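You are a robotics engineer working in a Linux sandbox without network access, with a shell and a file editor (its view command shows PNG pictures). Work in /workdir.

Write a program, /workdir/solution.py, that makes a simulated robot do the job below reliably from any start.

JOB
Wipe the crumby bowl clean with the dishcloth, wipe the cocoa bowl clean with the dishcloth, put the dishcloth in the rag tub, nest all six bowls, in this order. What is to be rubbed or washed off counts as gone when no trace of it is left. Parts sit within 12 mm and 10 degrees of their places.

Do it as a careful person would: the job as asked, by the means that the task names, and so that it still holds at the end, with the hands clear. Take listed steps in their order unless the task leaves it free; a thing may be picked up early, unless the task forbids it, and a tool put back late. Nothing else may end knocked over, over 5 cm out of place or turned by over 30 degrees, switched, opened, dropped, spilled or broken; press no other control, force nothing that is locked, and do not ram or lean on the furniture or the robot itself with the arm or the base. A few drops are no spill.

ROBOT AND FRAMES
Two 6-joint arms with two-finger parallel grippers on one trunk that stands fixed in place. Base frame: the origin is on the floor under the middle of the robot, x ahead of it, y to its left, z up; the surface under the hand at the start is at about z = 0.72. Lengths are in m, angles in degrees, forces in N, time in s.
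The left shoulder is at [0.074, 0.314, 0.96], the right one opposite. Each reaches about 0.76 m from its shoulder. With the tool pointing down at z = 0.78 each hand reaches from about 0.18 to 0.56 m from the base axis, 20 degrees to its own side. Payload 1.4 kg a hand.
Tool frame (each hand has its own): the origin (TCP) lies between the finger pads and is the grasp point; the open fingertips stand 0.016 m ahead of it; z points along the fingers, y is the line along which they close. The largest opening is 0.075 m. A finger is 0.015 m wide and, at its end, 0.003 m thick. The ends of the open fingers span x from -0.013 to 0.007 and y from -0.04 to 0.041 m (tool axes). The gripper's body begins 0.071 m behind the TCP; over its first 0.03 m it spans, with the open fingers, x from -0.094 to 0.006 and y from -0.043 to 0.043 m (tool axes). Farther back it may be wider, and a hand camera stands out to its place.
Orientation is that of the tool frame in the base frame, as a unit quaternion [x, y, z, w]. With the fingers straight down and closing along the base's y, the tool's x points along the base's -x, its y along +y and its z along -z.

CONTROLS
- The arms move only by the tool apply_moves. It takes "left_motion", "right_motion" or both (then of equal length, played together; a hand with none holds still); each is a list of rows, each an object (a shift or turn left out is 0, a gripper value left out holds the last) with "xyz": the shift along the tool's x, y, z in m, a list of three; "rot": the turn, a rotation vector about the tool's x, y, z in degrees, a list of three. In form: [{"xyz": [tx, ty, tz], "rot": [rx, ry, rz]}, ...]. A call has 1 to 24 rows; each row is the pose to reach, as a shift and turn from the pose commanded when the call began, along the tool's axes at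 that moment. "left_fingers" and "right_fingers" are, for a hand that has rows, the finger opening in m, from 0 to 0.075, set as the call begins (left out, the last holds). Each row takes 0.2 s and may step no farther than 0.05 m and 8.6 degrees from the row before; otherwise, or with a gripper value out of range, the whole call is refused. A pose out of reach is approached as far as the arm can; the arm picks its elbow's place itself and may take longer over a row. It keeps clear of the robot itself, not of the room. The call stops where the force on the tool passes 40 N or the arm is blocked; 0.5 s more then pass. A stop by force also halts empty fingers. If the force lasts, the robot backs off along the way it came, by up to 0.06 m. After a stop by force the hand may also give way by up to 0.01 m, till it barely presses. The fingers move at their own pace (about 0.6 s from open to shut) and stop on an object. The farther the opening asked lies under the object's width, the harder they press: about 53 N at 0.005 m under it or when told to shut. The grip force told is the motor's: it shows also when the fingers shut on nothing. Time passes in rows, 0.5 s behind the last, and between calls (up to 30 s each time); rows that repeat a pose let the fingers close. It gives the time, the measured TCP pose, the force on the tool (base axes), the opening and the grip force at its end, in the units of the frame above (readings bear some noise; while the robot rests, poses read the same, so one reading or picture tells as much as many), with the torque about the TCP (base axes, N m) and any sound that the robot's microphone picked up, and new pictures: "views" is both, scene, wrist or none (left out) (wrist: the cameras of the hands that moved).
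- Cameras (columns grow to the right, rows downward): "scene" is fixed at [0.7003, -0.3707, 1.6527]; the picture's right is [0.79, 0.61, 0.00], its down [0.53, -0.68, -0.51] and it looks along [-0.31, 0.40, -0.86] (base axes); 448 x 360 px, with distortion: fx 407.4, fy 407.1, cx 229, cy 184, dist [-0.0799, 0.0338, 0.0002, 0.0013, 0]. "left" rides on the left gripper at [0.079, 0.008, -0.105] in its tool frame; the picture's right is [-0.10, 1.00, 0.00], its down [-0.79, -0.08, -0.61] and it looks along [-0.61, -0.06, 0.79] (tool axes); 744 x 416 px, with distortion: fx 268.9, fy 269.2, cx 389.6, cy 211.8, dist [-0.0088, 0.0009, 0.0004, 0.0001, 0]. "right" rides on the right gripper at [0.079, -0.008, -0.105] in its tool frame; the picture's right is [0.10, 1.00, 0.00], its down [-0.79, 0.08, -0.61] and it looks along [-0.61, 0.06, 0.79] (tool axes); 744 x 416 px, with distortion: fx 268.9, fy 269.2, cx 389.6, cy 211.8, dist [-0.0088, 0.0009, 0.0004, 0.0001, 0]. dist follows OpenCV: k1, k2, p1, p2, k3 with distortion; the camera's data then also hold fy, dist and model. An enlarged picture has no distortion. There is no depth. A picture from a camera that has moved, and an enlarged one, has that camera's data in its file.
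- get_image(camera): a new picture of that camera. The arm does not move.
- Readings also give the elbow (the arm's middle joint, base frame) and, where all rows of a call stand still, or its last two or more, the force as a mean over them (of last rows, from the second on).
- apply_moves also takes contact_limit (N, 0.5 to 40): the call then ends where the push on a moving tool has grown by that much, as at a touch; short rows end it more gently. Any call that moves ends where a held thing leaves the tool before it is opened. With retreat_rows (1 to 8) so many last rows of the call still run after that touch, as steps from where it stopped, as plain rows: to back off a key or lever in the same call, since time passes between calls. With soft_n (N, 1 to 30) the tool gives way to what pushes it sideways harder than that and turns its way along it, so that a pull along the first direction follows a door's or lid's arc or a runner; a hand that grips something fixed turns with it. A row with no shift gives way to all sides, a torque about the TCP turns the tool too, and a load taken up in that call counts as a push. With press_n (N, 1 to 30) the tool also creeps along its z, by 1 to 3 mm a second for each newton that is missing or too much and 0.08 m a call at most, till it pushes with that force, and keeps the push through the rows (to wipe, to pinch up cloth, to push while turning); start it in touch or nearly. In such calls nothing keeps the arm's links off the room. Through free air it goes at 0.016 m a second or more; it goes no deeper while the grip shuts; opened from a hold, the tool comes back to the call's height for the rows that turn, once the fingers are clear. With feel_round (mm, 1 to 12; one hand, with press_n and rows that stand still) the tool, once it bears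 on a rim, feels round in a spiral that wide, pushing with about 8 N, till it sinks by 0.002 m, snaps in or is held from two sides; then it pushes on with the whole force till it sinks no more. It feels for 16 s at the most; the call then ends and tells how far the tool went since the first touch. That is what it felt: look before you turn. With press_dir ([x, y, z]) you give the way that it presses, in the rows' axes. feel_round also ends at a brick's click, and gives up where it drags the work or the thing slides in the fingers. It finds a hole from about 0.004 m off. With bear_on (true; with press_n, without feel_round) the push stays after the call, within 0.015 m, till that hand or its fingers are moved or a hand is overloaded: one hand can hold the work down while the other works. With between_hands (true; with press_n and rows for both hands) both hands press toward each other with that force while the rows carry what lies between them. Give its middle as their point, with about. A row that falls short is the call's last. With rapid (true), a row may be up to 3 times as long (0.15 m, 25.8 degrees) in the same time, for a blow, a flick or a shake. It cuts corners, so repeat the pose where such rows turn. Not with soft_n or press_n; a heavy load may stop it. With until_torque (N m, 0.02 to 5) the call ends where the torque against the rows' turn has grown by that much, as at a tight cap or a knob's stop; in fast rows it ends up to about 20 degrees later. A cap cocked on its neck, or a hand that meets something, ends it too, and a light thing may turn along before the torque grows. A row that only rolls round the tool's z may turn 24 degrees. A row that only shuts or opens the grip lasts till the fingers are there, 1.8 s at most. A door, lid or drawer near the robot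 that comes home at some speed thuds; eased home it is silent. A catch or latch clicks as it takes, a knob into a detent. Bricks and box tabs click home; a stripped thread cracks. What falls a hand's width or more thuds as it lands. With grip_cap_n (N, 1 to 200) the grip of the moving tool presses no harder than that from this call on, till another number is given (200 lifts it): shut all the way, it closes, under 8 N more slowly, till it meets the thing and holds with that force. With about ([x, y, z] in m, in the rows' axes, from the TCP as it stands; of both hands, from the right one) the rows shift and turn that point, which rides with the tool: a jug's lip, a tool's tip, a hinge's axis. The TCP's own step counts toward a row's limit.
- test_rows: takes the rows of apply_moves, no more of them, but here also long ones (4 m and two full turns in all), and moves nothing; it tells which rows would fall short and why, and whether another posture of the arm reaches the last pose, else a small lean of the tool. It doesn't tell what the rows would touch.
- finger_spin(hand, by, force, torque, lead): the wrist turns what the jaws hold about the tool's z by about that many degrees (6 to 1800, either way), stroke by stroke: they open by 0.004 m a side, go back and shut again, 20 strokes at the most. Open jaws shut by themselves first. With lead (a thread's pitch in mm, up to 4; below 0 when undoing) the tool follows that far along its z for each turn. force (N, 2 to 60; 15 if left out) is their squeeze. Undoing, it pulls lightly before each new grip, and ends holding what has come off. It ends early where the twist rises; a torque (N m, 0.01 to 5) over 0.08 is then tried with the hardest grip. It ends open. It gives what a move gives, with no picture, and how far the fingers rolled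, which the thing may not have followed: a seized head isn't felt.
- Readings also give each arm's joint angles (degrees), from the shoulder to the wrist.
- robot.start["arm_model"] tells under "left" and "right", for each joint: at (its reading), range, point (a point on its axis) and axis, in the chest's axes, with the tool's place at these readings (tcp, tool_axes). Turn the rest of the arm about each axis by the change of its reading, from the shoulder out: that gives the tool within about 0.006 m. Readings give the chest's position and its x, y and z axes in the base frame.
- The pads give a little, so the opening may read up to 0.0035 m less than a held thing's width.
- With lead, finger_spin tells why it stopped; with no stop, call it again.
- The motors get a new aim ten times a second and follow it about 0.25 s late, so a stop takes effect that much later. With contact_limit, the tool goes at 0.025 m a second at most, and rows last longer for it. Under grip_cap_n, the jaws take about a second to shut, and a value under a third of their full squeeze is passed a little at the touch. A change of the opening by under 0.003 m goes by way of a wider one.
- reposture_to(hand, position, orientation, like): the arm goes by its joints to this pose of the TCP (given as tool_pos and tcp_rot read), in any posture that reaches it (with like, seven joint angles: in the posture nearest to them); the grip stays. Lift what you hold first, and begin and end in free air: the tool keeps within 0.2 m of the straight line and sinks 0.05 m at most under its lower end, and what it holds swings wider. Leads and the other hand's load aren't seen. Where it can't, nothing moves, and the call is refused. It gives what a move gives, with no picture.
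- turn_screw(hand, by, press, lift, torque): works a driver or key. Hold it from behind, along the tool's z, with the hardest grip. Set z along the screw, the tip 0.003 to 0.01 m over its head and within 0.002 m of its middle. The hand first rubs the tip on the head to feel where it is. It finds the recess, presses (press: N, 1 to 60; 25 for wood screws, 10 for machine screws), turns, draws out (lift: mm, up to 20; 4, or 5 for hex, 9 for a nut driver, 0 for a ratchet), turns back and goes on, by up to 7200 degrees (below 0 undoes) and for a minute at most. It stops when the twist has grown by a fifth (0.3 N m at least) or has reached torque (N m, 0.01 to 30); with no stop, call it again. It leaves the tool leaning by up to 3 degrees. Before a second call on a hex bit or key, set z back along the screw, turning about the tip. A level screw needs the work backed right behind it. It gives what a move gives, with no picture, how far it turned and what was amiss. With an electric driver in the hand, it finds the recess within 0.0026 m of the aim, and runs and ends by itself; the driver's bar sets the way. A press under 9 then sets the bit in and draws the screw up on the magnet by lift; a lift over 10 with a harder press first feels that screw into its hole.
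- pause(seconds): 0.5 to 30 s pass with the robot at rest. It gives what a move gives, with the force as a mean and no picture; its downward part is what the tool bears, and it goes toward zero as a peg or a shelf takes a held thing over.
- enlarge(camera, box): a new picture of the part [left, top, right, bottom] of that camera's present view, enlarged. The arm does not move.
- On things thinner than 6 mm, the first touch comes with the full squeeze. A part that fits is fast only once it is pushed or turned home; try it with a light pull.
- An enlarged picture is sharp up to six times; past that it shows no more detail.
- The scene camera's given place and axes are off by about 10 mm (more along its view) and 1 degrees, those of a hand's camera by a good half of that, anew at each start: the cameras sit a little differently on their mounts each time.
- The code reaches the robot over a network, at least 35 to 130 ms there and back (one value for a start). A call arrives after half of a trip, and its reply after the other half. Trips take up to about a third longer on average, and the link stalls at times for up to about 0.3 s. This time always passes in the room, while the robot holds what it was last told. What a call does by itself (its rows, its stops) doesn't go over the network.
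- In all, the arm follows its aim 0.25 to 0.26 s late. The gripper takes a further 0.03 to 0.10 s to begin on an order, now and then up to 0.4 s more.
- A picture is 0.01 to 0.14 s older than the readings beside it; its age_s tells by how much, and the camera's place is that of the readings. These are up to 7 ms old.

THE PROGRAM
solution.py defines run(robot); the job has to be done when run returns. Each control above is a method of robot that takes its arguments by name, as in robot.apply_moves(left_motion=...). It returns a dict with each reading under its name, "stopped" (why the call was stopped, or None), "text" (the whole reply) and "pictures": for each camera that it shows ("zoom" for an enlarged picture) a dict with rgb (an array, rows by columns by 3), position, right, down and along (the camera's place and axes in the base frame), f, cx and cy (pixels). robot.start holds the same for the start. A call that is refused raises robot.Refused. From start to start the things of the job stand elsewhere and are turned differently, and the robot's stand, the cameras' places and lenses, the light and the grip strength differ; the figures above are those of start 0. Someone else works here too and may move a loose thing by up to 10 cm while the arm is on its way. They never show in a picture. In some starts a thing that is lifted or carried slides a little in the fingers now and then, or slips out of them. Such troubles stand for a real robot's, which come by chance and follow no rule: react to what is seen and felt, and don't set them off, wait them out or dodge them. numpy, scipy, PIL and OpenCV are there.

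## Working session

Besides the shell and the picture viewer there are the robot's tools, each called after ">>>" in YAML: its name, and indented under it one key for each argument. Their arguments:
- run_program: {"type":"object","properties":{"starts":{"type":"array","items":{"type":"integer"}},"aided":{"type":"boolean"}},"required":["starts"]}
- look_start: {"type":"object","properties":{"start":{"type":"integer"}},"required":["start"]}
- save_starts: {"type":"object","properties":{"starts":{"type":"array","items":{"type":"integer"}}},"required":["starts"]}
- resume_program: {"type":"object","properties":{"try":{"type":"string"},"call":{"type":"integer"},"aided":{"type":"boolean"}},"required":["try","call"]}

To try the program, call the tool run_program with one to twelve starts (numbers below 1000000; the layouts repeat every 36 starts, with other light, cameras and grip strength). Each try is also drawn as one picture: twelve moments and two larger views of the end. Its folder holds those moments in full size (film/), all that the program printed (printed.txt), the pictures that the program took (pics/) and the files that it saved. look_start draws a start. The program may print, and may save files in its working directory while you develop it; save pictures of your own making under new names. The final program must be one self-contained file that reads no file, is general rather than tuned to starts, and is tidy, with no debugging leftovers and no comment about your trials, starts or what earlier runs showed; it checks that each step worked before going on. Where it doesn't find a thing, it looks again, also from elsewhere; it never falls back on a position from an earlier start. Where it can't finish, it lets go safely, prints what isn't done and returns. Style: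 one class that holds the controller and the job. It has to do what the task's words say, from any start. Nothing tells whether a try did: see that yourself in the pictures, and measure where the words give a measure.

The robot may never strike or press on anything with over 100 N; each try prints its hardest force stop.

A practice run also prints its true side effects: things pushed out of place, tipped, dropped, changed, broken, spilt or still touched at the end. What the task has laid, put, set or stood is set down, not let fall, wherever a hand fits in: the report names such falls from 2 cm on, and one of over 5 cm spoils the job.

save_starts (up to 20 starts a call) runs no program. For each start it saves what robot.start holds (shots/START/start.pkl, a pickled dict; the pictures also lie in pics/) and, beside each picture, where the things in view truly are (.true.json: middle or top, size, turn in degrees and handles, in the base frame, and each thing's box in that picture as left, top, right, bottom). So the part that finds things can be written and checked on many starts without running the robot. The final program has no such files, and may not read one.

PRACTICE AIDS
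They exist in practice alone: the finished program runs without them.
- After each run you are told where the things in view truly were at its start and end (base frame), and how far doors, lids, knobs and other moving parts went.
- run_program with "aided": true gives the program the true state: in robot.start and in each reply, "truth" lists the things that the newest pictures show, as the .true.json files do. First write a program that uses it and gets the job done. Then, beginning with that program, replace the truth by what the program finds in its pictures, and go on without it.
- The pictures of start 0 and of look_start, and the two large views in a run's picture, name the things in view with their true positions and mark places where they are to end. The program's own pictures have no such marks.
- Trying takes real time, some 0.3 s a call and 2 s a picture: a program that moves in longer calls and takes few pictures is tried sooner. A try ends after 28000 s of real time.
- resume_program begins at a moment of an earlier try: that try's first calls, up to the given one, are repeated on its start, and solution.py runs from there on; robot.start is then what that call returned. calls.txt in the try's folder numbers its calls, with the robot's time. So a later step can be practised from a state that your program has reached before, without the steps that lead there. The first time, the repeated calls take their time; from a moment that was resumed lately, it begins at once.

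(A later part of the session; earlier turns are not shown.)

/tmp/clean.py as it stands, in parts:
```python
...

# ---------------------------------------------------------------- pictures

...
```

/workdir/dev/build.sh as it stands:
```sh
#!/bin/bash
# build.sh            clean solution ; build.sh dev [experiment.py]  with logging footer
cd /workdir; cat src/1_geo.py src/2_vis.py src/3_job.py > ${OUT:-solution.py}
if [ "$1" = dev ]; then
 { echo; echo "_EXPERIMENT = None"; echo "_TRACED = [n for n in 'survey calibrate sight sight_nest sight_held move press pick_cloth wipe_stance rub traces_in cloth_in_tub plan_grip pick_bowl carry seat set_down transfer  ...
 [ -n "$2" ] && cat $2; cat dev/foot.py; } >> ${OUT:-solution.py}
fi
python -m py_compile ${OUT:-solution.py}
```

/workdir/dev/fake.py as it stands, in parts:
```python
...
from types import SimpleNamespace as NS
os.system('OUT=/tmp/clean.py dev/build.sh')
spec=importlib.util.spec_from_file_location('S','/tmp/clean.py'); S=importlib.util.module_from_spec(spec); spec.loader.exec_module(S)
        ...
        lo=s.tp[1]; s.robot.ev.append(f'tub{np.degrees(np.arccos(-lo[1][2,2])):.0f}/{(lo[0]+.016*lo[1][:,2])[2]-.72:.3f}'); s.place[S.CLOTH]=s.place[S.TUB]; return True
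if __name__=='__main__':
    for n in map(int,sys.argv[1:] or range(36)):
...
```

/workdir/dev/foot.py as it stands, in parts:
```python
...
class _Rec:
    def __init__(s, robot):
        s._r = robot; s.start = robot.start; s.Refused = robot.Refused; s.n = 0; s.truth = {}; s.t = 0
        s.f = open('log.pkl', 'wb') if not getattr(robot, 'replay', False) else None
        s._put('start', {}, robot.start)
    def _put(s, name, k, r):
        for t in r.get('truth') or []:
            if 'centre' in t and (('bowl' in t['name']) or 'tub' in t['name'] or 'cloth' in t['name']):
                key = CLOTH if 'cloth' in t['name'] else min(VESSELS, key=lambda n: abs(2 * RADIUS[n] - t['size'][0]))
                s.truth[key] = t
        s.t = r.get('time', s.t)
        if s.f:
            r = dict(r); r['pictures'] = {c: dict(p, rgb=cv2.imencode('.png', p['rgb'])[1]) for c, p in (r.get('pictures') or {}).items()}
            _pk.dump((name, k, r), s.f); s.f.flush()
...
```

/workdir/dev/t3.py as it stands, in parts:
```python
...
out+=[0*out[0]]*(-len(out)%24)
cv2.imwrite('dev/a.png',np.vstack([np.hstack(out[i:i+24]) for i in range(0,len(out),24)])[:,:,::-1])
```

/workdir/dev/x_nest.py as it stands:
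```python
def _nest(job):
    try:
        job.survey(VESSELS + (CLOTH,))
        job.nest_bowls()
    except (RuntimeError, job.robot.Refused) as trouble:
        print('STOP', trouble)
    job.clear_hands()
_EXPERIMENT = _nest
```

>>> run_program:
  starts: [0,2,10,17]
  aided: true

```text
start 0: the program ran to its end; ended at 220 s after 166 calls; force stops 0; side effects: none; picture: runs/008_start0/film.png
truly, at the start (base frame, m): dishcloth middle [0.315, -0.248, 0.725]; crumby bowl middle [0.463, 0.14, 0.75], turned -90.0 degrees; cocoa bowl middle [0.32, -0.067, 0.747], turned -93.0 degrees; rag tub top [0.597, -0.177, 0.724], turned -101.0 degrees; prep bowl middle [0.33, 0.384, 0.745], turned -85.0 degrees; prep bowl middle [0.529, 0.393, 0.743], turned -55.0 degrees; prep bowl middle [0.281, 0.559, 0.74], turned 157.0 degrees; prep bowl middle [0.293, 0.167, 0.738], turned -86.0 degrees; rag tub middle [0.597, -0.177, 0.758], turned -101.0 degrees
truly, at the end (base frame, m): dishcloth middle [0.315, -0.248, 0.725]; crumby bowl middle [0.588, 0.154, 0.75], turned -88.0 degrees; cocoa bowl middle [0.594, 0.153, 0.749], turned -92.0 degrees; rag tub top [0.597, -0.177, 0.724], turned -101.0 degrees; prep bowl middle [0.598, 0.156, 0.749], turned -112.0 degrees; prep bowl middle [0.599, 0.162, 0.749], turned -45.0 degrees; prep bowl middle [0.6, 0.167, 0.749], turned 96.0 degrees; prep bowl middle [0.601, 0.162, 0.749], turned -39.0 degrees; pastry box lid flap middle [0.42, -0.541, 0.721], turned to 0.0 degrees (shut 90.0, open 0.0); pastry box left lid wing middle [0.329, -0.634, 0.721], turned to 0.0 degrees (shut 90.0, open 0.0)
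truly, parts that move: pastry box lid flap turns from 90 (shut) to 0 (open) degrees: 0 at the start, 0 to 0 on the way, 0 at the end; pastry box left lid wing turns from 90 (shut) to 0 (open) degrees: 0 at the start, 0 to 0 on the way, 0 at the end

start 2: the program ran to its end; ended at 223 s after 127 calls; force stops 0; side effects: none; picture: runs/008_start2/film.png
truly, at the start (base frame, m): dishcloth middle [0.415, -0.398, 0.725]; crumby bowl middle [0.563, -0.01, 0.75], turned -90.0 degrees; cocoa bowl middle [0.421, -0.231, 0.747], turned -93.0 degrees; rag tub top [0.736, -0.295, 0.724], turned -72.0 degrees; prep bowl middle [0.445, 0.186, 0.745], turned -93.0 degrees; prep bowl middle [0.8, 0.214, 0.743], turned -128.0 degrees; prep bowl middle [0.442, 0.38, 0.74], turned -35.0 degrees; prep bowl middle [0.379, 0.024, 0.738], turned -81.0 degrees
truly, at the end (base frame, m): dishcloth middle [0.415, -0.398, 0.725]; crumby bowl middle [0.569, -0.073, 0.75], turned -105.0 degrees; cocoa bowl middle [0.565, -0.069, 0.749], turned -112.0 degrees; rag tub top [0.736, -0.295, 0.724], turned -72.0 degrees; prep bowl middle [0.574, -0.076, 0.752], turned -134.0 degrees; prep bowl middle [0.8, 0.214, 0.743], turned -128.0 degrees; prep bowl middle [0.442, 0.38, 0.74], turned -35.0 degrees; prep bowl middle [0.379, 0.024, 0.738], turned -81.0 degrees
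truly, parts that move: pastry box lid flap turns from 90 (shut) to 0 (open) degrees: 0 at the start, 0 to 0 on the way, 0 at the end
STOP the medium prep bowl is not to be found

start 10: the program ran to its end; ended at 219 s after 158 calls; force stops 0; side effects: none; picture: runs/008_start10/film.png
truly, at the start (base frame, m): dishcloth middle [0.265, -0.348, 0.725]; crumby bowl middle [0.413, 0.04, 0.75], turned -90.0 degrees; cocoa bowl middle [0.275, -0.171, 0.747], turned -91.0 degrees; rag tub top [0.488, -0.174, 0.724], turned -92.0 degrees; prep bowl middle [0.245, 0.251, 0.745], turned -91.0 degrees; prep bowl middle [0.539, 0.369, 0.743], turned -71.0 degrees; prep bowl middle [0.277, 0.472, 0.74], turned -134.0 degrees; prep bowl middle [0.207, 0.041, 0.738], turned -85.0 degrees; rag tub middle [0.488, -0.174, 0.758], turned -92.0 degrees
truly, at the end (base frame, m): dishcloth middle [0.265, -0.348, 0.725]; crumby bowl middle [0.472, 0.061, 0.75], turned -82.0 degrees; cocoa bowl middle [0.475, 0.068, 0.749], turned -149.0 degrees; rag tub top [0.488, -0.174, 0.724], turned -92.0 degrees; prep bowl middle [0.476, 0.073, 0.749], turned -62.0 degrees; prep bowl middle [0.475, 0.078, 0.749], turned -94.0 degrees; prep bowl middle [0.475, 0.082, 0.749], turned 157.0 degrees; prep bowl middle [0.473, 0.078, 0.749], turned -23.0 degrees; rag tub middle [0.488, -0.174, 0.758], turned -92.0 degrees
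truly, parts that move: pastry box lid flap turns from 90 (shut) to 0 (open) degrees: 0 at the start, 0 to 0 on the way, 0 at the end
STOP the left hand cannot get where it has to go

start 17: the program ran to its end; ended at 273 s after 199 calls; force stops 0; side effects: none; picture: runs/008_start17/film.png
truly, at the start (base frame, m): dishcloth middle [0.265, -0.448, 0.725]; crumby bowl middle [0.413, -0.06, 0.75], turned -90.0 degrees; cocoa bowl middle [0.282, -0.26, 0.747], turned -90.0 degrees; rag tub top [0.493, -0.35, 0.724], turned -115.0 degrees; prep bowl middle [0.269, 0.149, 0.745], turned -93.0 degrees; prep bowl middle [0.549, 0.166, 0.743], turned -78.0 degrees; prep bowl middle [0.344, 0.335, 0.74], turned 71.0 degrees; prep bowl middle [0.23, -0.071, 0.738], turned -113.0 degrees; rag tub middle [0.493, -0.35, 0.758], turned -115.0 degrees
truly, at the end (base frame, m): dishcloth middle [0.265, -0.448, 0.725]; crumby bowl middle [0.413, -0.06, 0.75], turned -90.0 degrees; cocoa bowl middle [0.282, -0.246, 0.747], turned -83.0 degrees; rag tub top [0.493, -0.35, 0.724], turned -115.0 degrees; prep bowl middle [0.269, 0.149, 0.745], turned -93.0 degrees; prep bowl middle [0.549, 0.166, 0.743], turned -78.0 degrees; prep bowl middle [0.344, 0.335, 0.74], turned 71.0 degrees; prep bowl middle [0.23, -0.071, 0.738], turned -113.0 degrees; rag tub middle [0.493, -0.35, 0.758], turned -115.0 degrees
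STOP the cocoa bowl does not sit in the nest
```

```bash
cd /workdir; cut -c1-210 runs/008_start0/dbg.txt | head -120
```

```text
0-1 t3 move left -> True err[0.2, -1.0, 0.3] z0.9803 w0.0748 
1-2 t5 move right -> True err[-0.1, -2.4, 0.5] z0.9805 w0.0749 
3-4 t7 move right -> True err[4.8, 0.8, -3.3] z0.9767 w0.0749 
5-5 t7 calibrate right -> None [83.9, -13.311, -108.1]
5-6 t14 move right -> True err[-6.4, 1.8, 5.1] z0.9851 w0.0749 
6-7 t15 move left -> True err[0.7, 0.2, -1.9] z0.9781 w0.0748 
8-9 t16 move left -> True err[-0.4, 1.1, 2.5] z0.9825 w0.0748 
10-10 t16 calibrate left -> None [74.987, 2.369, -93.945]
0-10 t16 survey -> True cru[4, -1] lar[-9, 11] dis[9, -3] coc[10, -6] med[-9, 16] rag[-1, -6] tin[-10, -21] sma[-13, -5]
10-10 t16 plan_grip cocoa bowl -> (right, 4.712, -1, 0.524) 
10-11 t25 move left -> True err[-0.1, 0.3, 0.3] z0.9803 w0.0748 
11-12 t26 move right -> True err[2.9, -1.0, -3.2] z0.8624 w0.0379 
13-13 t26 sight cocoa bowl -> fit[319.1, -59.2, 772.2] tilt[-1.0, 3.0] s0.82 v0.79 err[-0.9, 7.8, 0.2]
13-14 t28 move right -> True err[-1.7, 0.3, 1.5] z0.8039 w0.0379 
15-15 t28 sight cocoa bowl -> fit[322.5, -64.7, 773.6] tilt[-1.8, 1.1] s0.85 v0.87 err[2.5, 2.3, 1.6]
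15-16 t29 move right -> True err[1.4, -0.5, 0.1] z0.774 w0.0379 
17-17 t29 sight cocoa bowl -> fit[321.7, -64.0, 773.2] tilt[-2.1, 0.8] s0.83 v0.78 err[1.7, 3.0, 1.2]
18-19 t32 move right -> True err[-2.4, -3.8, -4.5] z0.7957 w0.0069 
20-20 t32 sight_held right 0.020 -> True c[-1.3, 76.8, 50.7] flare 33.3 pitch -2.8 w0.0069
10-20 t32 pick_bowl cocoa bowl -> right 
20-21 t36 move right -> True err[0.1, -4.2, -6.0] z0.845 w0.0069 
20-21 t36 carry right -> True 
22-22 t36 sight_held right 0.012 -> True c[-1.0, 76.9, 52.4] flare 33.2 pitch -4.4 w0.0069
22-22 t36 sight_nest -> None 
22-23 t38 move right -> True err[-0.6, -1.6, -5.8] z0.8792 w0.0069 
24-24 t38 sight_held right 0.012 -> True c[-1.6, 76.9, 53.3] flare 33.3 pitch -4.2 w0.0069
24-24 t38 sight_nest -> None 
24-25 t41 move right -> True err[-2.3, -0.3, 2.8] z0.8878 w0.0069 
26-26 t41 sight_held right 0.012 -> True c[-1.7, 76.9, 54.0] flare 33.3 pitch -4.2 w0.0069
26-26 t41 sight_nest -> fit[471.0, 156.8, 776.3] tilt[0.0, -0.1] s0.53 v0.30 
21-26 t41 seat right -> False 
26-27 t43 move right -> True err[1.3, 2.7, 1.9] z0.8555 w0.0069 
26-27 t43 carry right -> True 
28-28 t43 sight_held right 0.012 -> True c[-2.5, 77.8, 55.5] flare 32.6 pitch -4.1 w0.0069
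28-28 t43 sight_nest -> fit[471.6, 154.7, 774.0] tilt[-0.5, -1.2] s0.46 v0.30 
28-29 t45 move right -> True err[-2.5, 0.4, -2.0] z0.8035 w0.0069 
30-30 t45 sight_held right 0.012 -> True c[-1.6, 77.6, 56.3] flare 32.6 pitch -3.9 w0.0069
30-30 t45 sight_nest -> None 
30-31 t46 move right -> True err[2.1, 1.2, 4.5] z0.792 w0.0069 
32-32 t46 sight_held right 0.012 -> False c[-1.6, 77.6, 56.3] flare 32.6 pitch -3.9 w0.0069
32-32 t46 sight_nest -> fit[465.5, 149.6, 781.0] tilt[-1.8, -1.7] s0.53 v0.29 
32-33 t48 move right -> True err[1.2, 3.6, -4.1] z0.7853 w0.0069 
34-34 t48 sight_held right 0.012 -> False c[-1.6, 77.6, 56.3] flare 32.6 pitch -3.9 w0.0069
34-34 t48 sight_nest -> fit[466.4, 149.3, 782.1] tilt[-1.6, -0.2] s0.59 v0.38 
34-35 t49 move right -> True err[-1.2, -0.4, 0.2] z0.7907 w0.0069 
36-36 t49 sight_held right 0.012 -> False c[-1.6, 77.6, 56.3] flare 32.6 pitch -3.9 w0.0069
36-36 t49 sight_nest -> fit[468.2, 152.8, 779.5] tilt[-1.6, 0.9] s0.68 v0.40 
36-37 t50 move right -> True err[0.4, -0.9, 0.9] z0.7888 w0.0069 
38-38 t50 sight_held right 0.012 -> False c[-1.6, 77.6, 56.3] flare 32.6 pitch -3.9 w0.0069
38-38 t50 sight_nest -> fit[467.2, 153.6, 779.0] tilt[-2.2, 0.7] s0.48 v0.30 
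38-39 t52 move right -> True err[-0.7, 0.8, 2.5] z0.7869 w0.0069 
39-40 t53 move right -> True err[-0.3, 0.0, 3.5] z0.7854 w0.0069 
40-41 t54 move right -> True err[1.4, 2.9, 5.5] z0.7909 w0.0152 
41-42 t56 move right -> True err[1.2, 3.4, 9.5] z0.8593 w0.0152 
38-42 t56 set_down right -> None TRUE [0, 2, -1]t0
27-42 t56 seat right -> True 
10-42 t56 transfer cocoa bowl -> True 
42-43 t58 move right -> True err[0.4, 1.3, 2.5] z0.8958 w0.075 
44-44 t58 sight_nest -> fit[481.6, 162.6, 775.7] tilt[0.7, 1.1] s0.91 v0.68 coc[-8.4, -8.3]s0.74
42-44 t58 check_nest right ->  TRUE [0, 2, -1]t0
44-44 t58 plan_grip large prep bowl -> (left, 4.712, -1, 0.489) 
44-45 t62 move right -> True err[0.3, -1.4, 3.6] z0.9836 w0.075 
45-46 t64 move left -> True err[-0.3, 1.5, -1.5] z0.8618 w0.0383 
47-47 t64 sight large prep bowl -> fit[331.1, 384.3, 769.7] tilt[-1.1, -1.0] s0.81 v0.92 err[1.1, 0.3, 1.7]
47-48 t65 move left -> True err[0.1, -0.6, 1.0] z0.8024 w0.0383 
49-49 t65 sight large prep bowl -> fit[328.6, 384.6, 768.7] tilt[-1.0, -0.2] s0.88 v0.69 err[-1.4, 0.6, 0.7]
49-50 t67 move left -> True err[-1.4, 0.5, -0.9] z0.7689 w0.0383 
51-51 t67 sight large prep bowl -> fit[328.5, 385.9, 768.2] tilt[-1.0, -0.5] s0.83 v0.70 err[-1.5, 1.9, 0.2]
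52-53 t69 move left -> True err[4.5, -2.2, -0.6] z0.792 w0.0055 
54-54 t69 sight_held left 0.020 -> True c[-9.8, 65.9, 39.7] flare 30.9 pitch -1.0 w0.0055
44-54 t69 pick_bowl large prep bowl -> left 
54-55 t73 move left -> True err[-2.5, -2.6, -2.3] z0.8448 w0.0055 
54-55 t73 carry left -> True 
56-56 t73 sight_held left 0.012 -> True c[-9.4, 67.5, 43.3] flare 30.7 pitch -0.9 w0.0055
56-56 t73 sight_nest -> fit[465.8, 143.9, 776.7] tilt[-0.1, -0.0] s0.47 v0.27 coc[0.4, 0.5]s0.56
56-57 t75 move left -> True err[-0.8, 1.0, -1.2] z0.8032 w0.0055 
58-58 t75 sight_held left 0.012 -> False c[-9.4, 67.5, 43.3] flare 30.7 pitch -0.9 w0.0055
58-58 t75 sight_nest -> None 
58-59 t77 move left -> True err[-0.8, 0.7, -0.6] z0.7858 w0.0055 
60-60 t77 sight_held left 0.012 -> False c[-9.4, 67.5, 43.3] flare 30.7 pitch -0.9 w0.0055
60-60 t77 sight_nest -> fit[486.1, 152.4, 766.2] tilt[-0.2, 0.9] s0.78 v0.57 
60-61 t78 move left -> True err[-1.1, -0.2, 8.0] z0.7779 w0.0055 
62-62 t78 sight_held left 0.012 -> False c[-9.4, 67.5, 43.3] flare 30.7 pitch -0.9 w0.0055
62-62 t78 sight_nest -> fit[485.6, 155.1, 774.7] tilt[1.5, -1.2] s0.77 v0.42 
62-63 t80 move left -> True err[-0.7, -0.9, -2.5] z0.7759 w0.0056 
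64-64 t80 sight_held left 0.012 -> False c[-9.4, 67.5, 43.3] flare 30.7 pitch -0.9 w0.0056
64-64 t80 sight_nest -> fit[487.7, 155.7, 774.0] tilt[1.1, -1.4] s0.93 v0.50 coc[20.9, 11.9]s0.89
64-65 t82 move left -> True err[1.8, 0.4, 3.4] z0.7811 w0.0056 
66-66 t82 sight_held left 0.012 -> True c[-8.9, 68.7, 37.1] flare 28.7 pitch -0.5 w0.0056
66-66 t82 sight_nest -> fit[490.4, 155.9, 777.9] tilt[-0.5, -0.3] s0.63 v0.35 
66-67 t83 move left -> True err[4.3, 5.2, 0.7] z0.776 w0.0055 
67-68 t84 move left -> True err[3.7, 1.6, 4.4] z0.7754 w0.0055 
68-69 t86 move left -> True err[1.7, 1.6, 2.4] z0.7778 w0.0138 
69-70 t88 move left -> True err[0.5, -1.5, -1.6] z0.8398 w0.0138 
66-70 t88 set_down left -> None TRUE [3, -1, -1]t0 [6, 2, -1]t0
55-70 t88 seat left -> True 
44-70 t88 transfer large prep bowl -> True 
70-71 t90 move left -> True err[-0.7, -0.1, -0.7] z0.9122 w0.0747 
72-72 t90 sight_nest -> fit[481.7, 161.6, 771.3] tilt[0.9, 0.2] s0.97 v0.68 coc[6.6, -8.4]s0.95 lar[13.4, -4.5]s0.91
70-72 t90 check_nest left ->  TRUE [3, -1, -1]t0 [6, 2, -1]t0
72-72 t90 plan_grip medium prep bowl -> (left, 2.356, 1, 0.436) 
72-73 t94 move left -> True err[0.4, -1.5, -0.0] z0.8613 w0.0381 
74-74 t94 sight medium prep bowl -> fit[534.0, 392.1, 760.6] tilt[0.3, -0.8] s0.84 v0.97 err[5.0, -0.9, -3.4]
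74-75 t95 move left -> True err[0.1, -0.7, -0.4] z0.794 w0.0381 
76-76 t95 sight medium prep bowl -> None 
76-77 t96 move left -> True err[1.7, 1.3, 0.6] z0.8586 w0.0381 
72-77 t96 pick_bowl medium prep bowl -> None 
72-77 t96 transfer medium prep bowl -> False 
77-77 t96 plan_grip medium prep bowl -> (left, 3.403, -1, 0.436) 
77-78 t101 move left -> True err[-2.0, -0.2, 0.1] z0.8614 w0.0381 
79-79 t101 sight medium prep bowl -> fit[613.5, 359.9, 753.1] tilt[-1.6, -0.3] s0.75 v0.82 err[1.5, -1.1, -10.9]
79-80 t103 move left -> True err[-0.5, 0.0, -1.2] z0.8601 w0.0381 
77-80 t103 pick_bowl medium prep bowl -> None 
77-80 t103 transfer medium prep bowl -> False 
80-80 t103 plan_grip medium prep bowl -> (left, 2.618, 1, 0.436) 
80-81 t108 move left -> True err[0.3, -2.3, 2.6] z0.8639 w0.0381 
82-82 t108 sight medium prep bowl -> fit[623.5, 356.5, 762.6] tilt[-2.8, -2.9] s0.88 v0.95 err[11.5, -4.5, -1.4]
82-83 t110 move left -> True err[0.8, -0.1, 0.8] z0.7981 w0.0381 
84-84 t110 sight medium prep bowl -> fit[617.5, 360.7, 760.2] tilt[-0.7, -1.9] s0.72 v0.88 err[5.5, -0.3, -3.8]
84-85 t111 move left -> True err[0.5, -1.0, -0.5] z0.7617 w0.0381 
```

View /workdir/runs/008_start0/film.png

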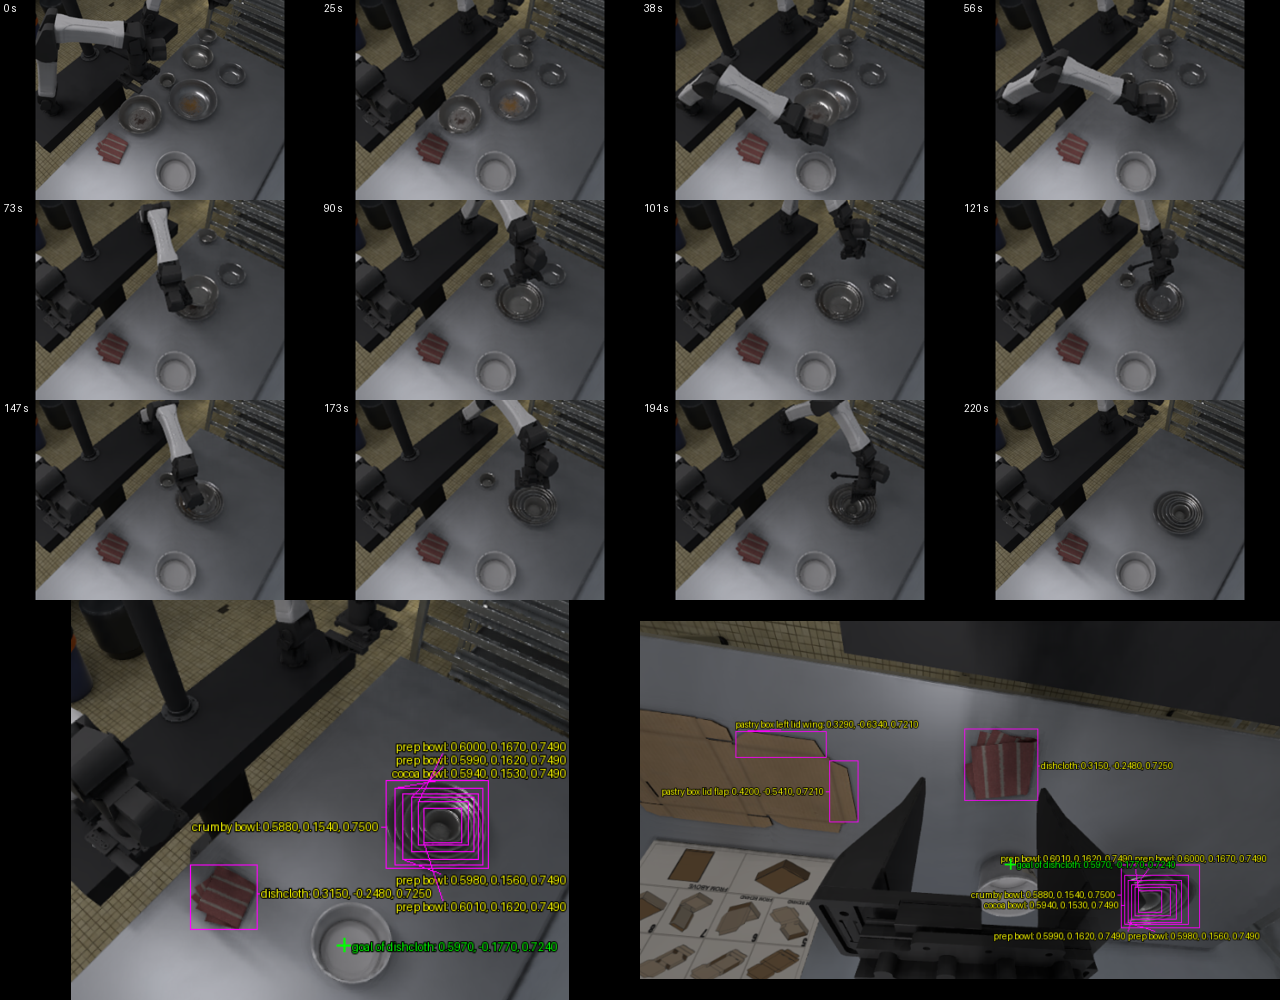

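```bash
cd /workdir && cat > dev/rl.py <<'E'
import pickle,cv2,numpy as np,sys,os,importlib.util
def load(d):
    L=[]
    with open(f'runs/{d}/log.pkl','rb') as f:
        while True:
            try: L.append(pickle.load(f))
            except Exception: break
    return L
def pic(r,c=None):
    c=c or next(iter(r['pictures'])); p=r['pictures'][c]; return dict(p,rgb=cv2.imdecode(p['rgb'],1))
def sol():
    os.system('OUT=/tmp/clean.py dev/build.sh')
    spec=importlib.util.spec_from_file_location('S','/tmp/clean.py'); S=importlib.util.module_from_spec(spec); spec.loader.exec_module(S); return S
def mosaic(ims,out,ncol=2,w=744):
    ims=[cv2.resize(i,(w,int(i.shape[0]*w/i.shape[1])),interpolation=cv2.INTER_AREA) for i in ims]; h=max(i.shape[0] for i in ims)
    M=np.zeros((h*((len(ims)+ncol-1)//ncol),w*ncol,3),np.uint8)
    for k,i in enumerate(ims): M[k//ncol*h:k//ncol*h+i.shape[0],k%ncol*w:k%ncol*w+w]=i
    cv2.imwrite(out,M[...,::-1])
def label(im,t):
    im=np.ascontiguousarray(im); cv2.putText(im,str(t),(5,22),0,0.7,(255,255,0),2); return im
if __name__=='__main__':
    L=load(sys.argv[1]); ns=list(map(int,sys.argv[3:])); nc=int(sys.argv[2])
    mosaic([label((255*(pic(L[n][2])['rgb']/255)**0.75).astype(np.uint8),n) for n in ns],'dev/a.png',nc,744 if nc<3 else 1500//nc)
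E
grep -v " move " runs/008_start0/dbg.txt | cut -c1-170 | sed -n '76,140p' | grep -v "sight_held"; python - <<'E'
import sys; sys.path.insert(0,'dev')
from rl import *
L=load('008_start0'); last=None
for i,(n,k,r) in enumerate(L):
    for t in r.get('truth') or []:
        if t['name']=='crumby bowl' and t['centre']!=last: last=t['centre']; print(i,last,end='; ')
E
python dev/rl.py 008_start0 2 22 28 30 32 56 58 60 64
```

```text
92-92 t119 sight_nest -> fit[509.3, 166.1, 772.5] tilt[-1.3, -1.4] s0.48 v0.36 coc[1.3, -0.1]s0.56 lar[-9.2, -10.8]s0.77
94-94 t121 sight_nest -> fit[512.4, 163.5, 771.4] tilt[-3.1, -1.4] s0.45 v0.33 coc[-0.3, 1.4]s0.62 lar[-12.2, -7.3]s0.61
96-96 t123 sight_nest -> fit[510.3, 172.1, 777.3] tilt[-3.1, -1.1] s0.41 v0.59 coc[-15.4, -23.3]s0.92 lar[-9.2, -16.8]s0.65
96-100 t130 set_down left -> None TRUE [3, -1, -1]t0 [8, 1, -1]t0 [10, 2, -1]t0
91-100 t130 seat left -> True 
80-100 t130 transfer medium prep bowl -> True 
102-102 t132 sight_nest -> fit[496.2, 154.8, 766.6] tilt[-0.9, -3.1] s0.87 v0.62 coc[2.5, -2.5]s0.94 lar[6.3, 0.8]s0.94 med[9.7, 4.0]s0.94
100-102 t132 check_nest left ->  TRUE [3, -1, -1]t0 [8, 1, -1]t0 [10, 2, -1]t0
102-102 t132 plan_grip small prep bowl -> (left, 5.236, -1, 0.367) 
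104-104 t135 sight small prep bowl -> fit[272.3, 570.2, 761.7] tilt[3.2, 3.8] s0.76 v0.93 err[-8.7, 11.2, 3.2]
106-106 t137 sight small prep bowl -> fit[280.2, 559.3, 757.2] tilt[0.3, 2.1] s0.71 v0.88 err[-0.8, 0.3, -1.3]
108-108 t138 sight small prep bowl -> fit[282.3, 557.3, 758.7] tilt[-0.2, -0.9] s0.73 v0.84 err[1.3, -1.7, 0.2]
102-112 t142 pick_bowl small prep bowl -> left 
112-113 t147 carry left -> True 
114-114 t147 sight_nest -> fit[487.9, 154.9, 776.2] tilt[-0.4, 0.2] s0.61 v0.32 coc[4.6, -3.5]s0.59 lar[9.0, -0.7]s0.70 med[8.9, 1.5]s0.95
116-116 t150 sight_nest -> fit[506.5, 160.3, 771.2] tilt[-1.1, -2.8] s0.88 v0.57 coc[5.5, 0.2]s0.87 lar[3.8, 8.1]s0.64 med[-5.0, -2.1]s0.64
118-118 t152 sight_nest -> fit[504.4, 164.7, 771.7] tilt[0.1, -0.9] s0.90 v0.52 coc[6.1, 0.5]s0.95 lar[6.7, 8.4]s0.81 med[19.4, 13.8]s0.65
120-120 t154 sight_nest -> fit[517.7, 166.9, 775.0] tilt[0.7, -0.2] s0.93 v0.50 coc[7.7, -2.0]s0.88 lar[10.1, 7.4]s0.90 med[16.0, 13.5]s0.87
122-122 t156 sight_nest -> fit[529.3, 170.5, 774.8] tilt[0.8, -0.2] s0.92 v0.48 coc[7.0, -1.4]s0.93 lar[9.3, 7.6]s0.90 med[14.8, 13.1]s0.92
124-124 t158 sight_nest -> fit[541.8, 174.2, 773.2] tilt[1.0, -0.2] s0.79 v0.47 coc[11.7, 0.7]s0.85 lar[16.9, 3.5]s0.86 med[5.9, -5.5]s0.39
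124-132 t171 set_down left -> None TRUE [6, 0, -1]t0 [11, 0, -1]t0 [14, -4, -1]t0 [19, -1, -1]t0
113-132 t171 seat left -> True 
102-132 t171 transfer small prep bowl -> True 
134-134 t173 sight_nest -> fit[574.3, 175.0, 761.8] tilt[0.0, -2.4] s0.81 v0.76 coc[5.4, 0.5]s0.95 lar[9.3, -1.9]s0.90 med[15.6, -1.4]s0.85 sma[10.7, -8.1]s0.82
132-134 t173 check_nest left ->  TRUE [6, 0, -1]t0 [11, 0, -1]t0 [14, -4, -1]t0 [19, -1, -1]t0
134-134 t173 plan_grip tiny prep bowl -> (left, 1.309, 1, 0.297) 
136-136 t177 sight tiny prep bowl -> fit[288.7, 160.9, 749.9] tilt[-2.8, 2.7] s0.81 v1.00 err[-4.3, -6.1, -4.1]
138-138 t178 sight tiny prep bowl -> fit[295.1, 166.2, 751.4] tilt[-0.3, -1.1] s0.89 v0.86 err[2.1, -0.8, -2.6]
140-140 t180 sight tiny prep bowl -> fit[294.5, 166.1, 753.2] tilt[-0.8, -0.9] s0.81 v0.82 err[1.5, -0.9, -0.8]
134-143 t182 pick_bowl tiny prep bowl -> left 
143-144 t186 carry left -> True 
145-145 t186 sight_nest -> fit[549.9, 178.0, 768.1] tilt[-0.4, 1.1] s0.69 v0.39 coc[7.8, 2.9]s0.73 lar[11.1, -0.5]s0.86 med[14.2, -10.4]s0.89 sma[18.4, -6.4]s0.92
147-147 t189 sight_nest -> fit[551.5, 172.2, 772.2] tilt[-0.8, -1.1] s0.85 v0.53 coc[6.8, 1.6]s0.87 lar[12.0, 2.0]s0.88 med[13.8, -5.3]s0.81 sma[17.8, -3.1]s0.71
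149-149 t191 sight_nest -> fit[552.8, 173.3, 772.2] tilt[-0.5, -2.7] s0.86 v0.53 coc[5.7, 1.6]s0.89 lar[9.6, 0.3]s0.83 med[12.5, -7.1]s0.84 sma[3.3, -15.4]s0.43
151-151 t194 sight_nest -> fit[548.9, 170.7, 772.2] tilt[-0.4, -2.8] s0.85 v0.53 coc[7.1, 4.2]s0.87 lar[11.2, 2.2]s0.89 med[18.2, 2.1]s0.94 sma[18.4, -13.6]s0.89
153-153 t196 sight_nest -> fit[568.5, 164.7, 769.4] tilt[-2.6, -3.1] s0.81 v0.56 coc[7.1, 1.0]s0.87 lar[12.3, -0.3]s0.81 med[14.5, -7.9]s0.77 sma[22.9, -18.5]s0.73
155-155 t199 sight_nest -> fit[561.7, 163.1, 765.5] tilt[-0.0, -1.5] s0.77 v0.52 coc[11.3, 5.0]s0.94 lar[13.1, -4.1]s0.91 med[18.4, -7.9]s0.89 sma[34.0, -18.6]s0.59
160 !! ["left hand out of reach, approached as far as the arm can: row 1 (row 1: the arm can't take that pose from this posture; short by 0.008 m and 1.0 degrees)"]
163 !! stopped in row 6 (left hand): the held thing left the tool; the commanded pose is now the measured one
155-163 t214 set_down left -> None TRUE [6, -1, -1]t0 [10, -5, -1]t0 [16, -3, -1]t0 [21, -7, -1]t0 [25, -15, 4]t1
144-163 t214 seat left -> True 
134-163 t214 transfer tiny prep bowl -> True 
165-165 t216 sight_nest -> fit[597.8, 161.0, 778.7] tilt[0.7, -1.7] s0.87 v0.73 coc[6.0, 0.8]s0.94 lar[9.4, -2.2]s0.94 med[15.7, 5.4]s0.96 sma[18.0, 16.9]s0.96 tin[21.2, 
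163-165 t216 check_nest left ->  TRUE [6, -1, -1]t0 [10, 2, -1]t0 [11, 8, -1]t0 [12, 13, -1]t0 [13, 8, -1]t0
cpu 50Traceback (most recent call last):
  File "<stdin>", line 3, in <module>
  File "/workdir/dev/rl.py", line 4, in load
    with open(f'runs/{d}/log.pkl','rb') as f:
         ~~~~^^^^^^^^^^^^^^^^^^^^^^^^^^
FileNotFoundError: [Errno 2] No such file or directory: 'runs/008_start0/log.pkl'
Traceback (most recent call last):
  File "/workdir/dev/rl.py", line 22, in <module>
    L=load(sys.argv[1]); ns=list(map(int,sys.argv[3:])); nc=int(sys.argv[2])
  File "/workdir/dev/rl.py", line 4, in load
    with open(f'runs/{d}/log.pkl','rb') as f:
         ~~~~^^^^^^^^^^^^^^^^^^^^^^^^^^
FileNotFoundError: [Errno 2] No such file or directory: 'runs/008_start0/log.pkl'
```

View /workdir/dev/a.png

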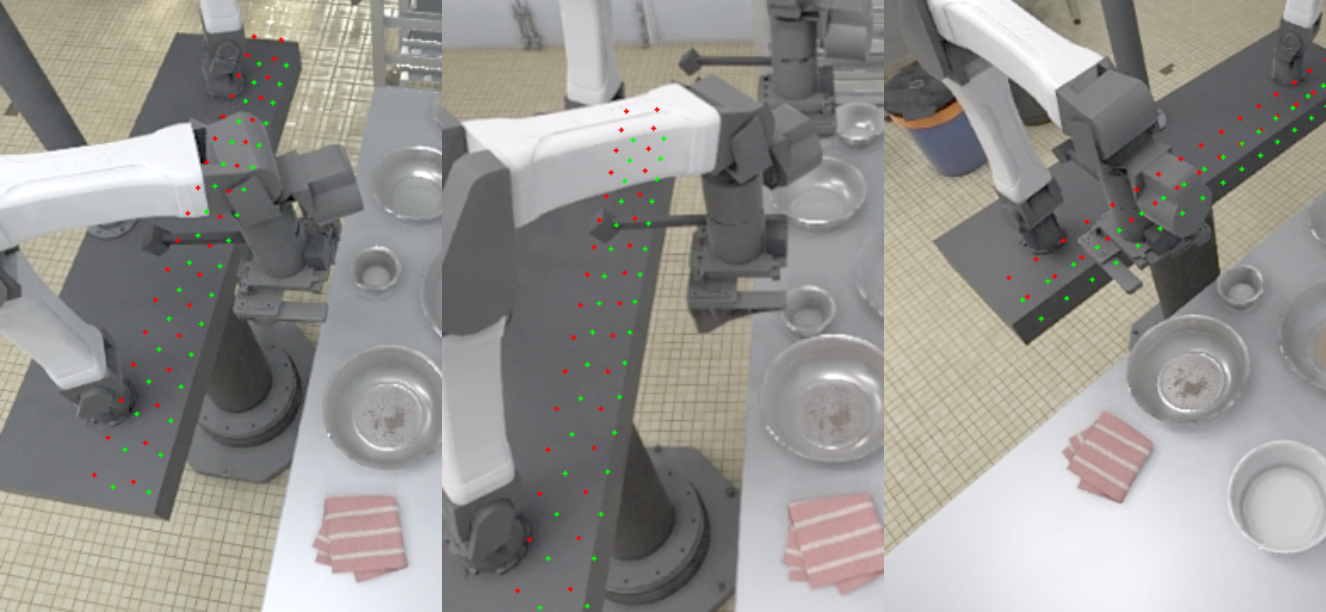

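```bash
cd /workdir && ls -la runs/008_start0 runs/008_start2 runs/007_start0; ls runs/008_start0/pics | head -20; ls runs/008_start0/pics | wc -l; cat runs/008_start0/pics/004_*.json | head -c 1500; head -c 1500 runs/008_start0/calls.txt
```

```text
runs/007_start0:
total 53820
drwxr-xr-x  4 agent agent     4096 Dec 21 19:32 .
drwxr-xr-x 13 agent agent     4096 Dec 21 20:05 ..
-rw-r--r--  1 agent agent     1795 Jan  1  1970 calls.txt
drwxr-xr-x  2 agent agent     4096 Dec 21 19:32 film
-rw-r--r--  1 agent agent  1180474 Jan  1  1970 film.png
-rw-r--r--  1 agent agent 53876868 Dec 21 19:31 log.pkl
drwxr-xr-x  2 agent agent     4096 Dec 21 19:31 pics
-rw-r--r--  1 agent agent    14597 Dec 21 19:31 printed.txt
-rw-r--r--  1 agent agent     8892 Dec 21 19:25 solution.py

runs/008_start0:
total 1216
drwxr-xr-x  4 agent agent    4096 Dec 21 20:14 .
drwxr-xr-x 13 agent agent    4096 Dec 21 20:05 ..
-rw-r--r--  1 agent agent    3670 Jan  1  1970 calls.txt
-rw-r--r--  1 agent agent   18414 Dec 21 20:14 dbg.txt
drwxr-xr-x  2 agent agent    4096 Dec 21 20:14 film
-rw-r--r--  1 agent agent 1126138 Jan  1  1970 film.png
drwxr-xr-x  2 agent agent    4096 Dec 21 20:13 pics
-rw-r--r--  1 agent agent       0 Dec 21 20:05 printed.txt
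-rw-r--r--  1 agent agent   73501 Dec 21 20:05 solution.py

runs/008_start2:
total 1276
drwxr-xr-x  4 agent agent    4096 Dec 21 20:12 .
drwxr-xr-x 13 agent agent    4096 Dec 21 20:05 ..
-rw-r--r--  1 agent agent    2785 Jan  1  1970 calls.txt
-rw-r--r--  1 agent agent    9380 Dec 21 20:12 dbg.txt
drwxr-xr-x  2 agent agent    4096 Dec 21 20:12 film
-rw-r--r--  1 agent agent 1195907 Jan  1  1970 film.png
drwxr-xr-x  2 agent agent    4096 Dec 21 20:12 pics
-rw-r--r--  1 agent agent      45 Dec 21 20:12 printed.txt
-rw-r--r--  1 agent agent   73501 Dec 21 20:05 solution.py
000_left.json
000_left.png
000_right.json
000_right.png
000_scene.json
000_scene.png
004_right.json
004_right.png
006_right.json
006_right.png
010_left.json
010_left.png
012_left.json
012_left.png
016_right.json
016_right.png
018_right.json
018_right.png
020_right.json
020_right.png
130
{"position": [0.1847, -0.2787, 1.095], "right": [-0.0986, 0.9951, 0.0076], "down": [0.8622, 0.0816, 0.5001], "along": [0.4969, 0.0558, -0.8659], "f": 268.9, "cx": 389.6, "cy": 211.8, "fy": 269.2, "dist": [-0.0088, 0.0009, 0.0004, 0.0001, 0], "model": "radial", "age_s": 0.088}1 3.3 s apply_moves
2 5.2 s apply_moves
3 5.3 s get_image
4 6.9 s apply_moves
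5 7.0 s get_image
6 13.8 s apply_moves
7 14.8 s apply_moves
8 14.9 s get_image
9 16.5 s apply_moves
10 16.6 s get_image
11 24.6 s apply_moves
12 26.1 s apply_moves
13 26.2 s get_image
14 27.6 s apply_moves
15 27.7 s get_image
16 29.0 s apply_moves
17 29.1 s get_image
18 30.8 s apply_moves
19 31.9 s apply_moves
20 32.0 s get_image
21 35.6 s apply_moves
22 35.7 s get_image
23 38.3 s apply_moves
24 38.3 s get_image
25 40.7 s apply_moves
26 40.7 s get_image
27 42.7 s apply_moves
28 42.8 s get_image
29 44.8 s apply_moves
30 44.8 s get_image
31 46.3 s apply_moves
32 46.4 s get_image
33 47.7 s apply_moves
34 47.8 s get_image
35 49.1 s apply_moves
36 49.2 s get_image
37 50.5 s apply_moves
38 50.5 s get_image
39 51.6 s apply_moves
40 52.6 s apply_moves
41 53.8 s apply_moves
42 56.0 s apply_moves
43 58.3 s apply_moves
44 58.3 s get_image
45 62.1 s apply_moves
46 63.7 s apply_moves
47 63.8 s get_image
48 65.1 s apply_moves
49 65.2 s get_image
50 66.7 s apply_moves
51 66.8 s get_image
52 68.2 s apply_moves
53 69.4 s apply_moves
54 69.5 s get_image
55 73.2 s apply_moves
56 73.3 s get_image
57 75.2 s apply_moves
58 75.2 s get_image
59 76.7 s apply_moves
60 76.8 s get_image
61 78.5 s apply_moves
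62 78.6 s get_image
63 80.1 s apply_moves
64 80.2 s get_image
65 81.7 s apply_moves
66 81.7 s get_image
67 83.2 s apply_moves
68 84.4 s apply_moves
69 85.6 s apply_moves
70 87.7 s apply_moves
71 89.5 s apply_moves
72 89.6 
```

```bash
cd /workdir && df -h . | tail -1; python - <<'E'
import re
s=open('dev/foot.py').read()
s=s.replace("if not getattr(robot, 'replay', False) else None","if getattr(robot, 'replay', False) is not True else None")
s=s.replace("dict(p, rgb=cv2.imencode('.png', p['rgb'])[1])","dict(p, rgb=None)")
open('dev/foot.py','w').write(s)
s=open('dev/rl.py').read()
s=s.replace('''    with open(f'runs/{d}/log.pkl','rb') as f:
        while True:
            try: L.append(pickle.load(f))
            except Exception: break
    return L''','''    files=sorted(f for f in glob.glob(f'runs/{d}/pics/*.png') if '/000_' not in f)
    if not os.path.exists(f'runs/{d}/log.pkl'):
        L=[('start',{},{})]
        for line in open(f'runs/{d}/calls.txt'):
            n=line.split()[3]; r={}
            if n in ('get_image','enlarge'):
                f=files.pop(0); r={'pictures':{f[:-4].split('_')[-1]:dict(json.load(open(f[:-3]+'json')),file=f)}}
            L.append((n,{},r))
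        return L
    with open(f'runs/{d}/log.pkl','rb') as f:
        while True:
            try: L.append(pickle.load(f))
            except Exception: break
    for n,k,r in L:
        for c,p in r['pictures'].items(): p['file']=f'runs/{d}/pics/000_{c}.png' if n=='start' else files.pop(0) if files else None
    return L''').replace("cv2.imdecode(p['rgb'],1)","cv2.imread(p['file'])[...,::-1].copy()").replace("import pickle,","import pickle,glob,json,")
open('dev/rl.py','w').write(s)
E
python dev/rl.py 008_start0 2 22 28 30 32 56 58 60 64
```

```text
/dev/vda        252G  1.9G   80G   3% /
```

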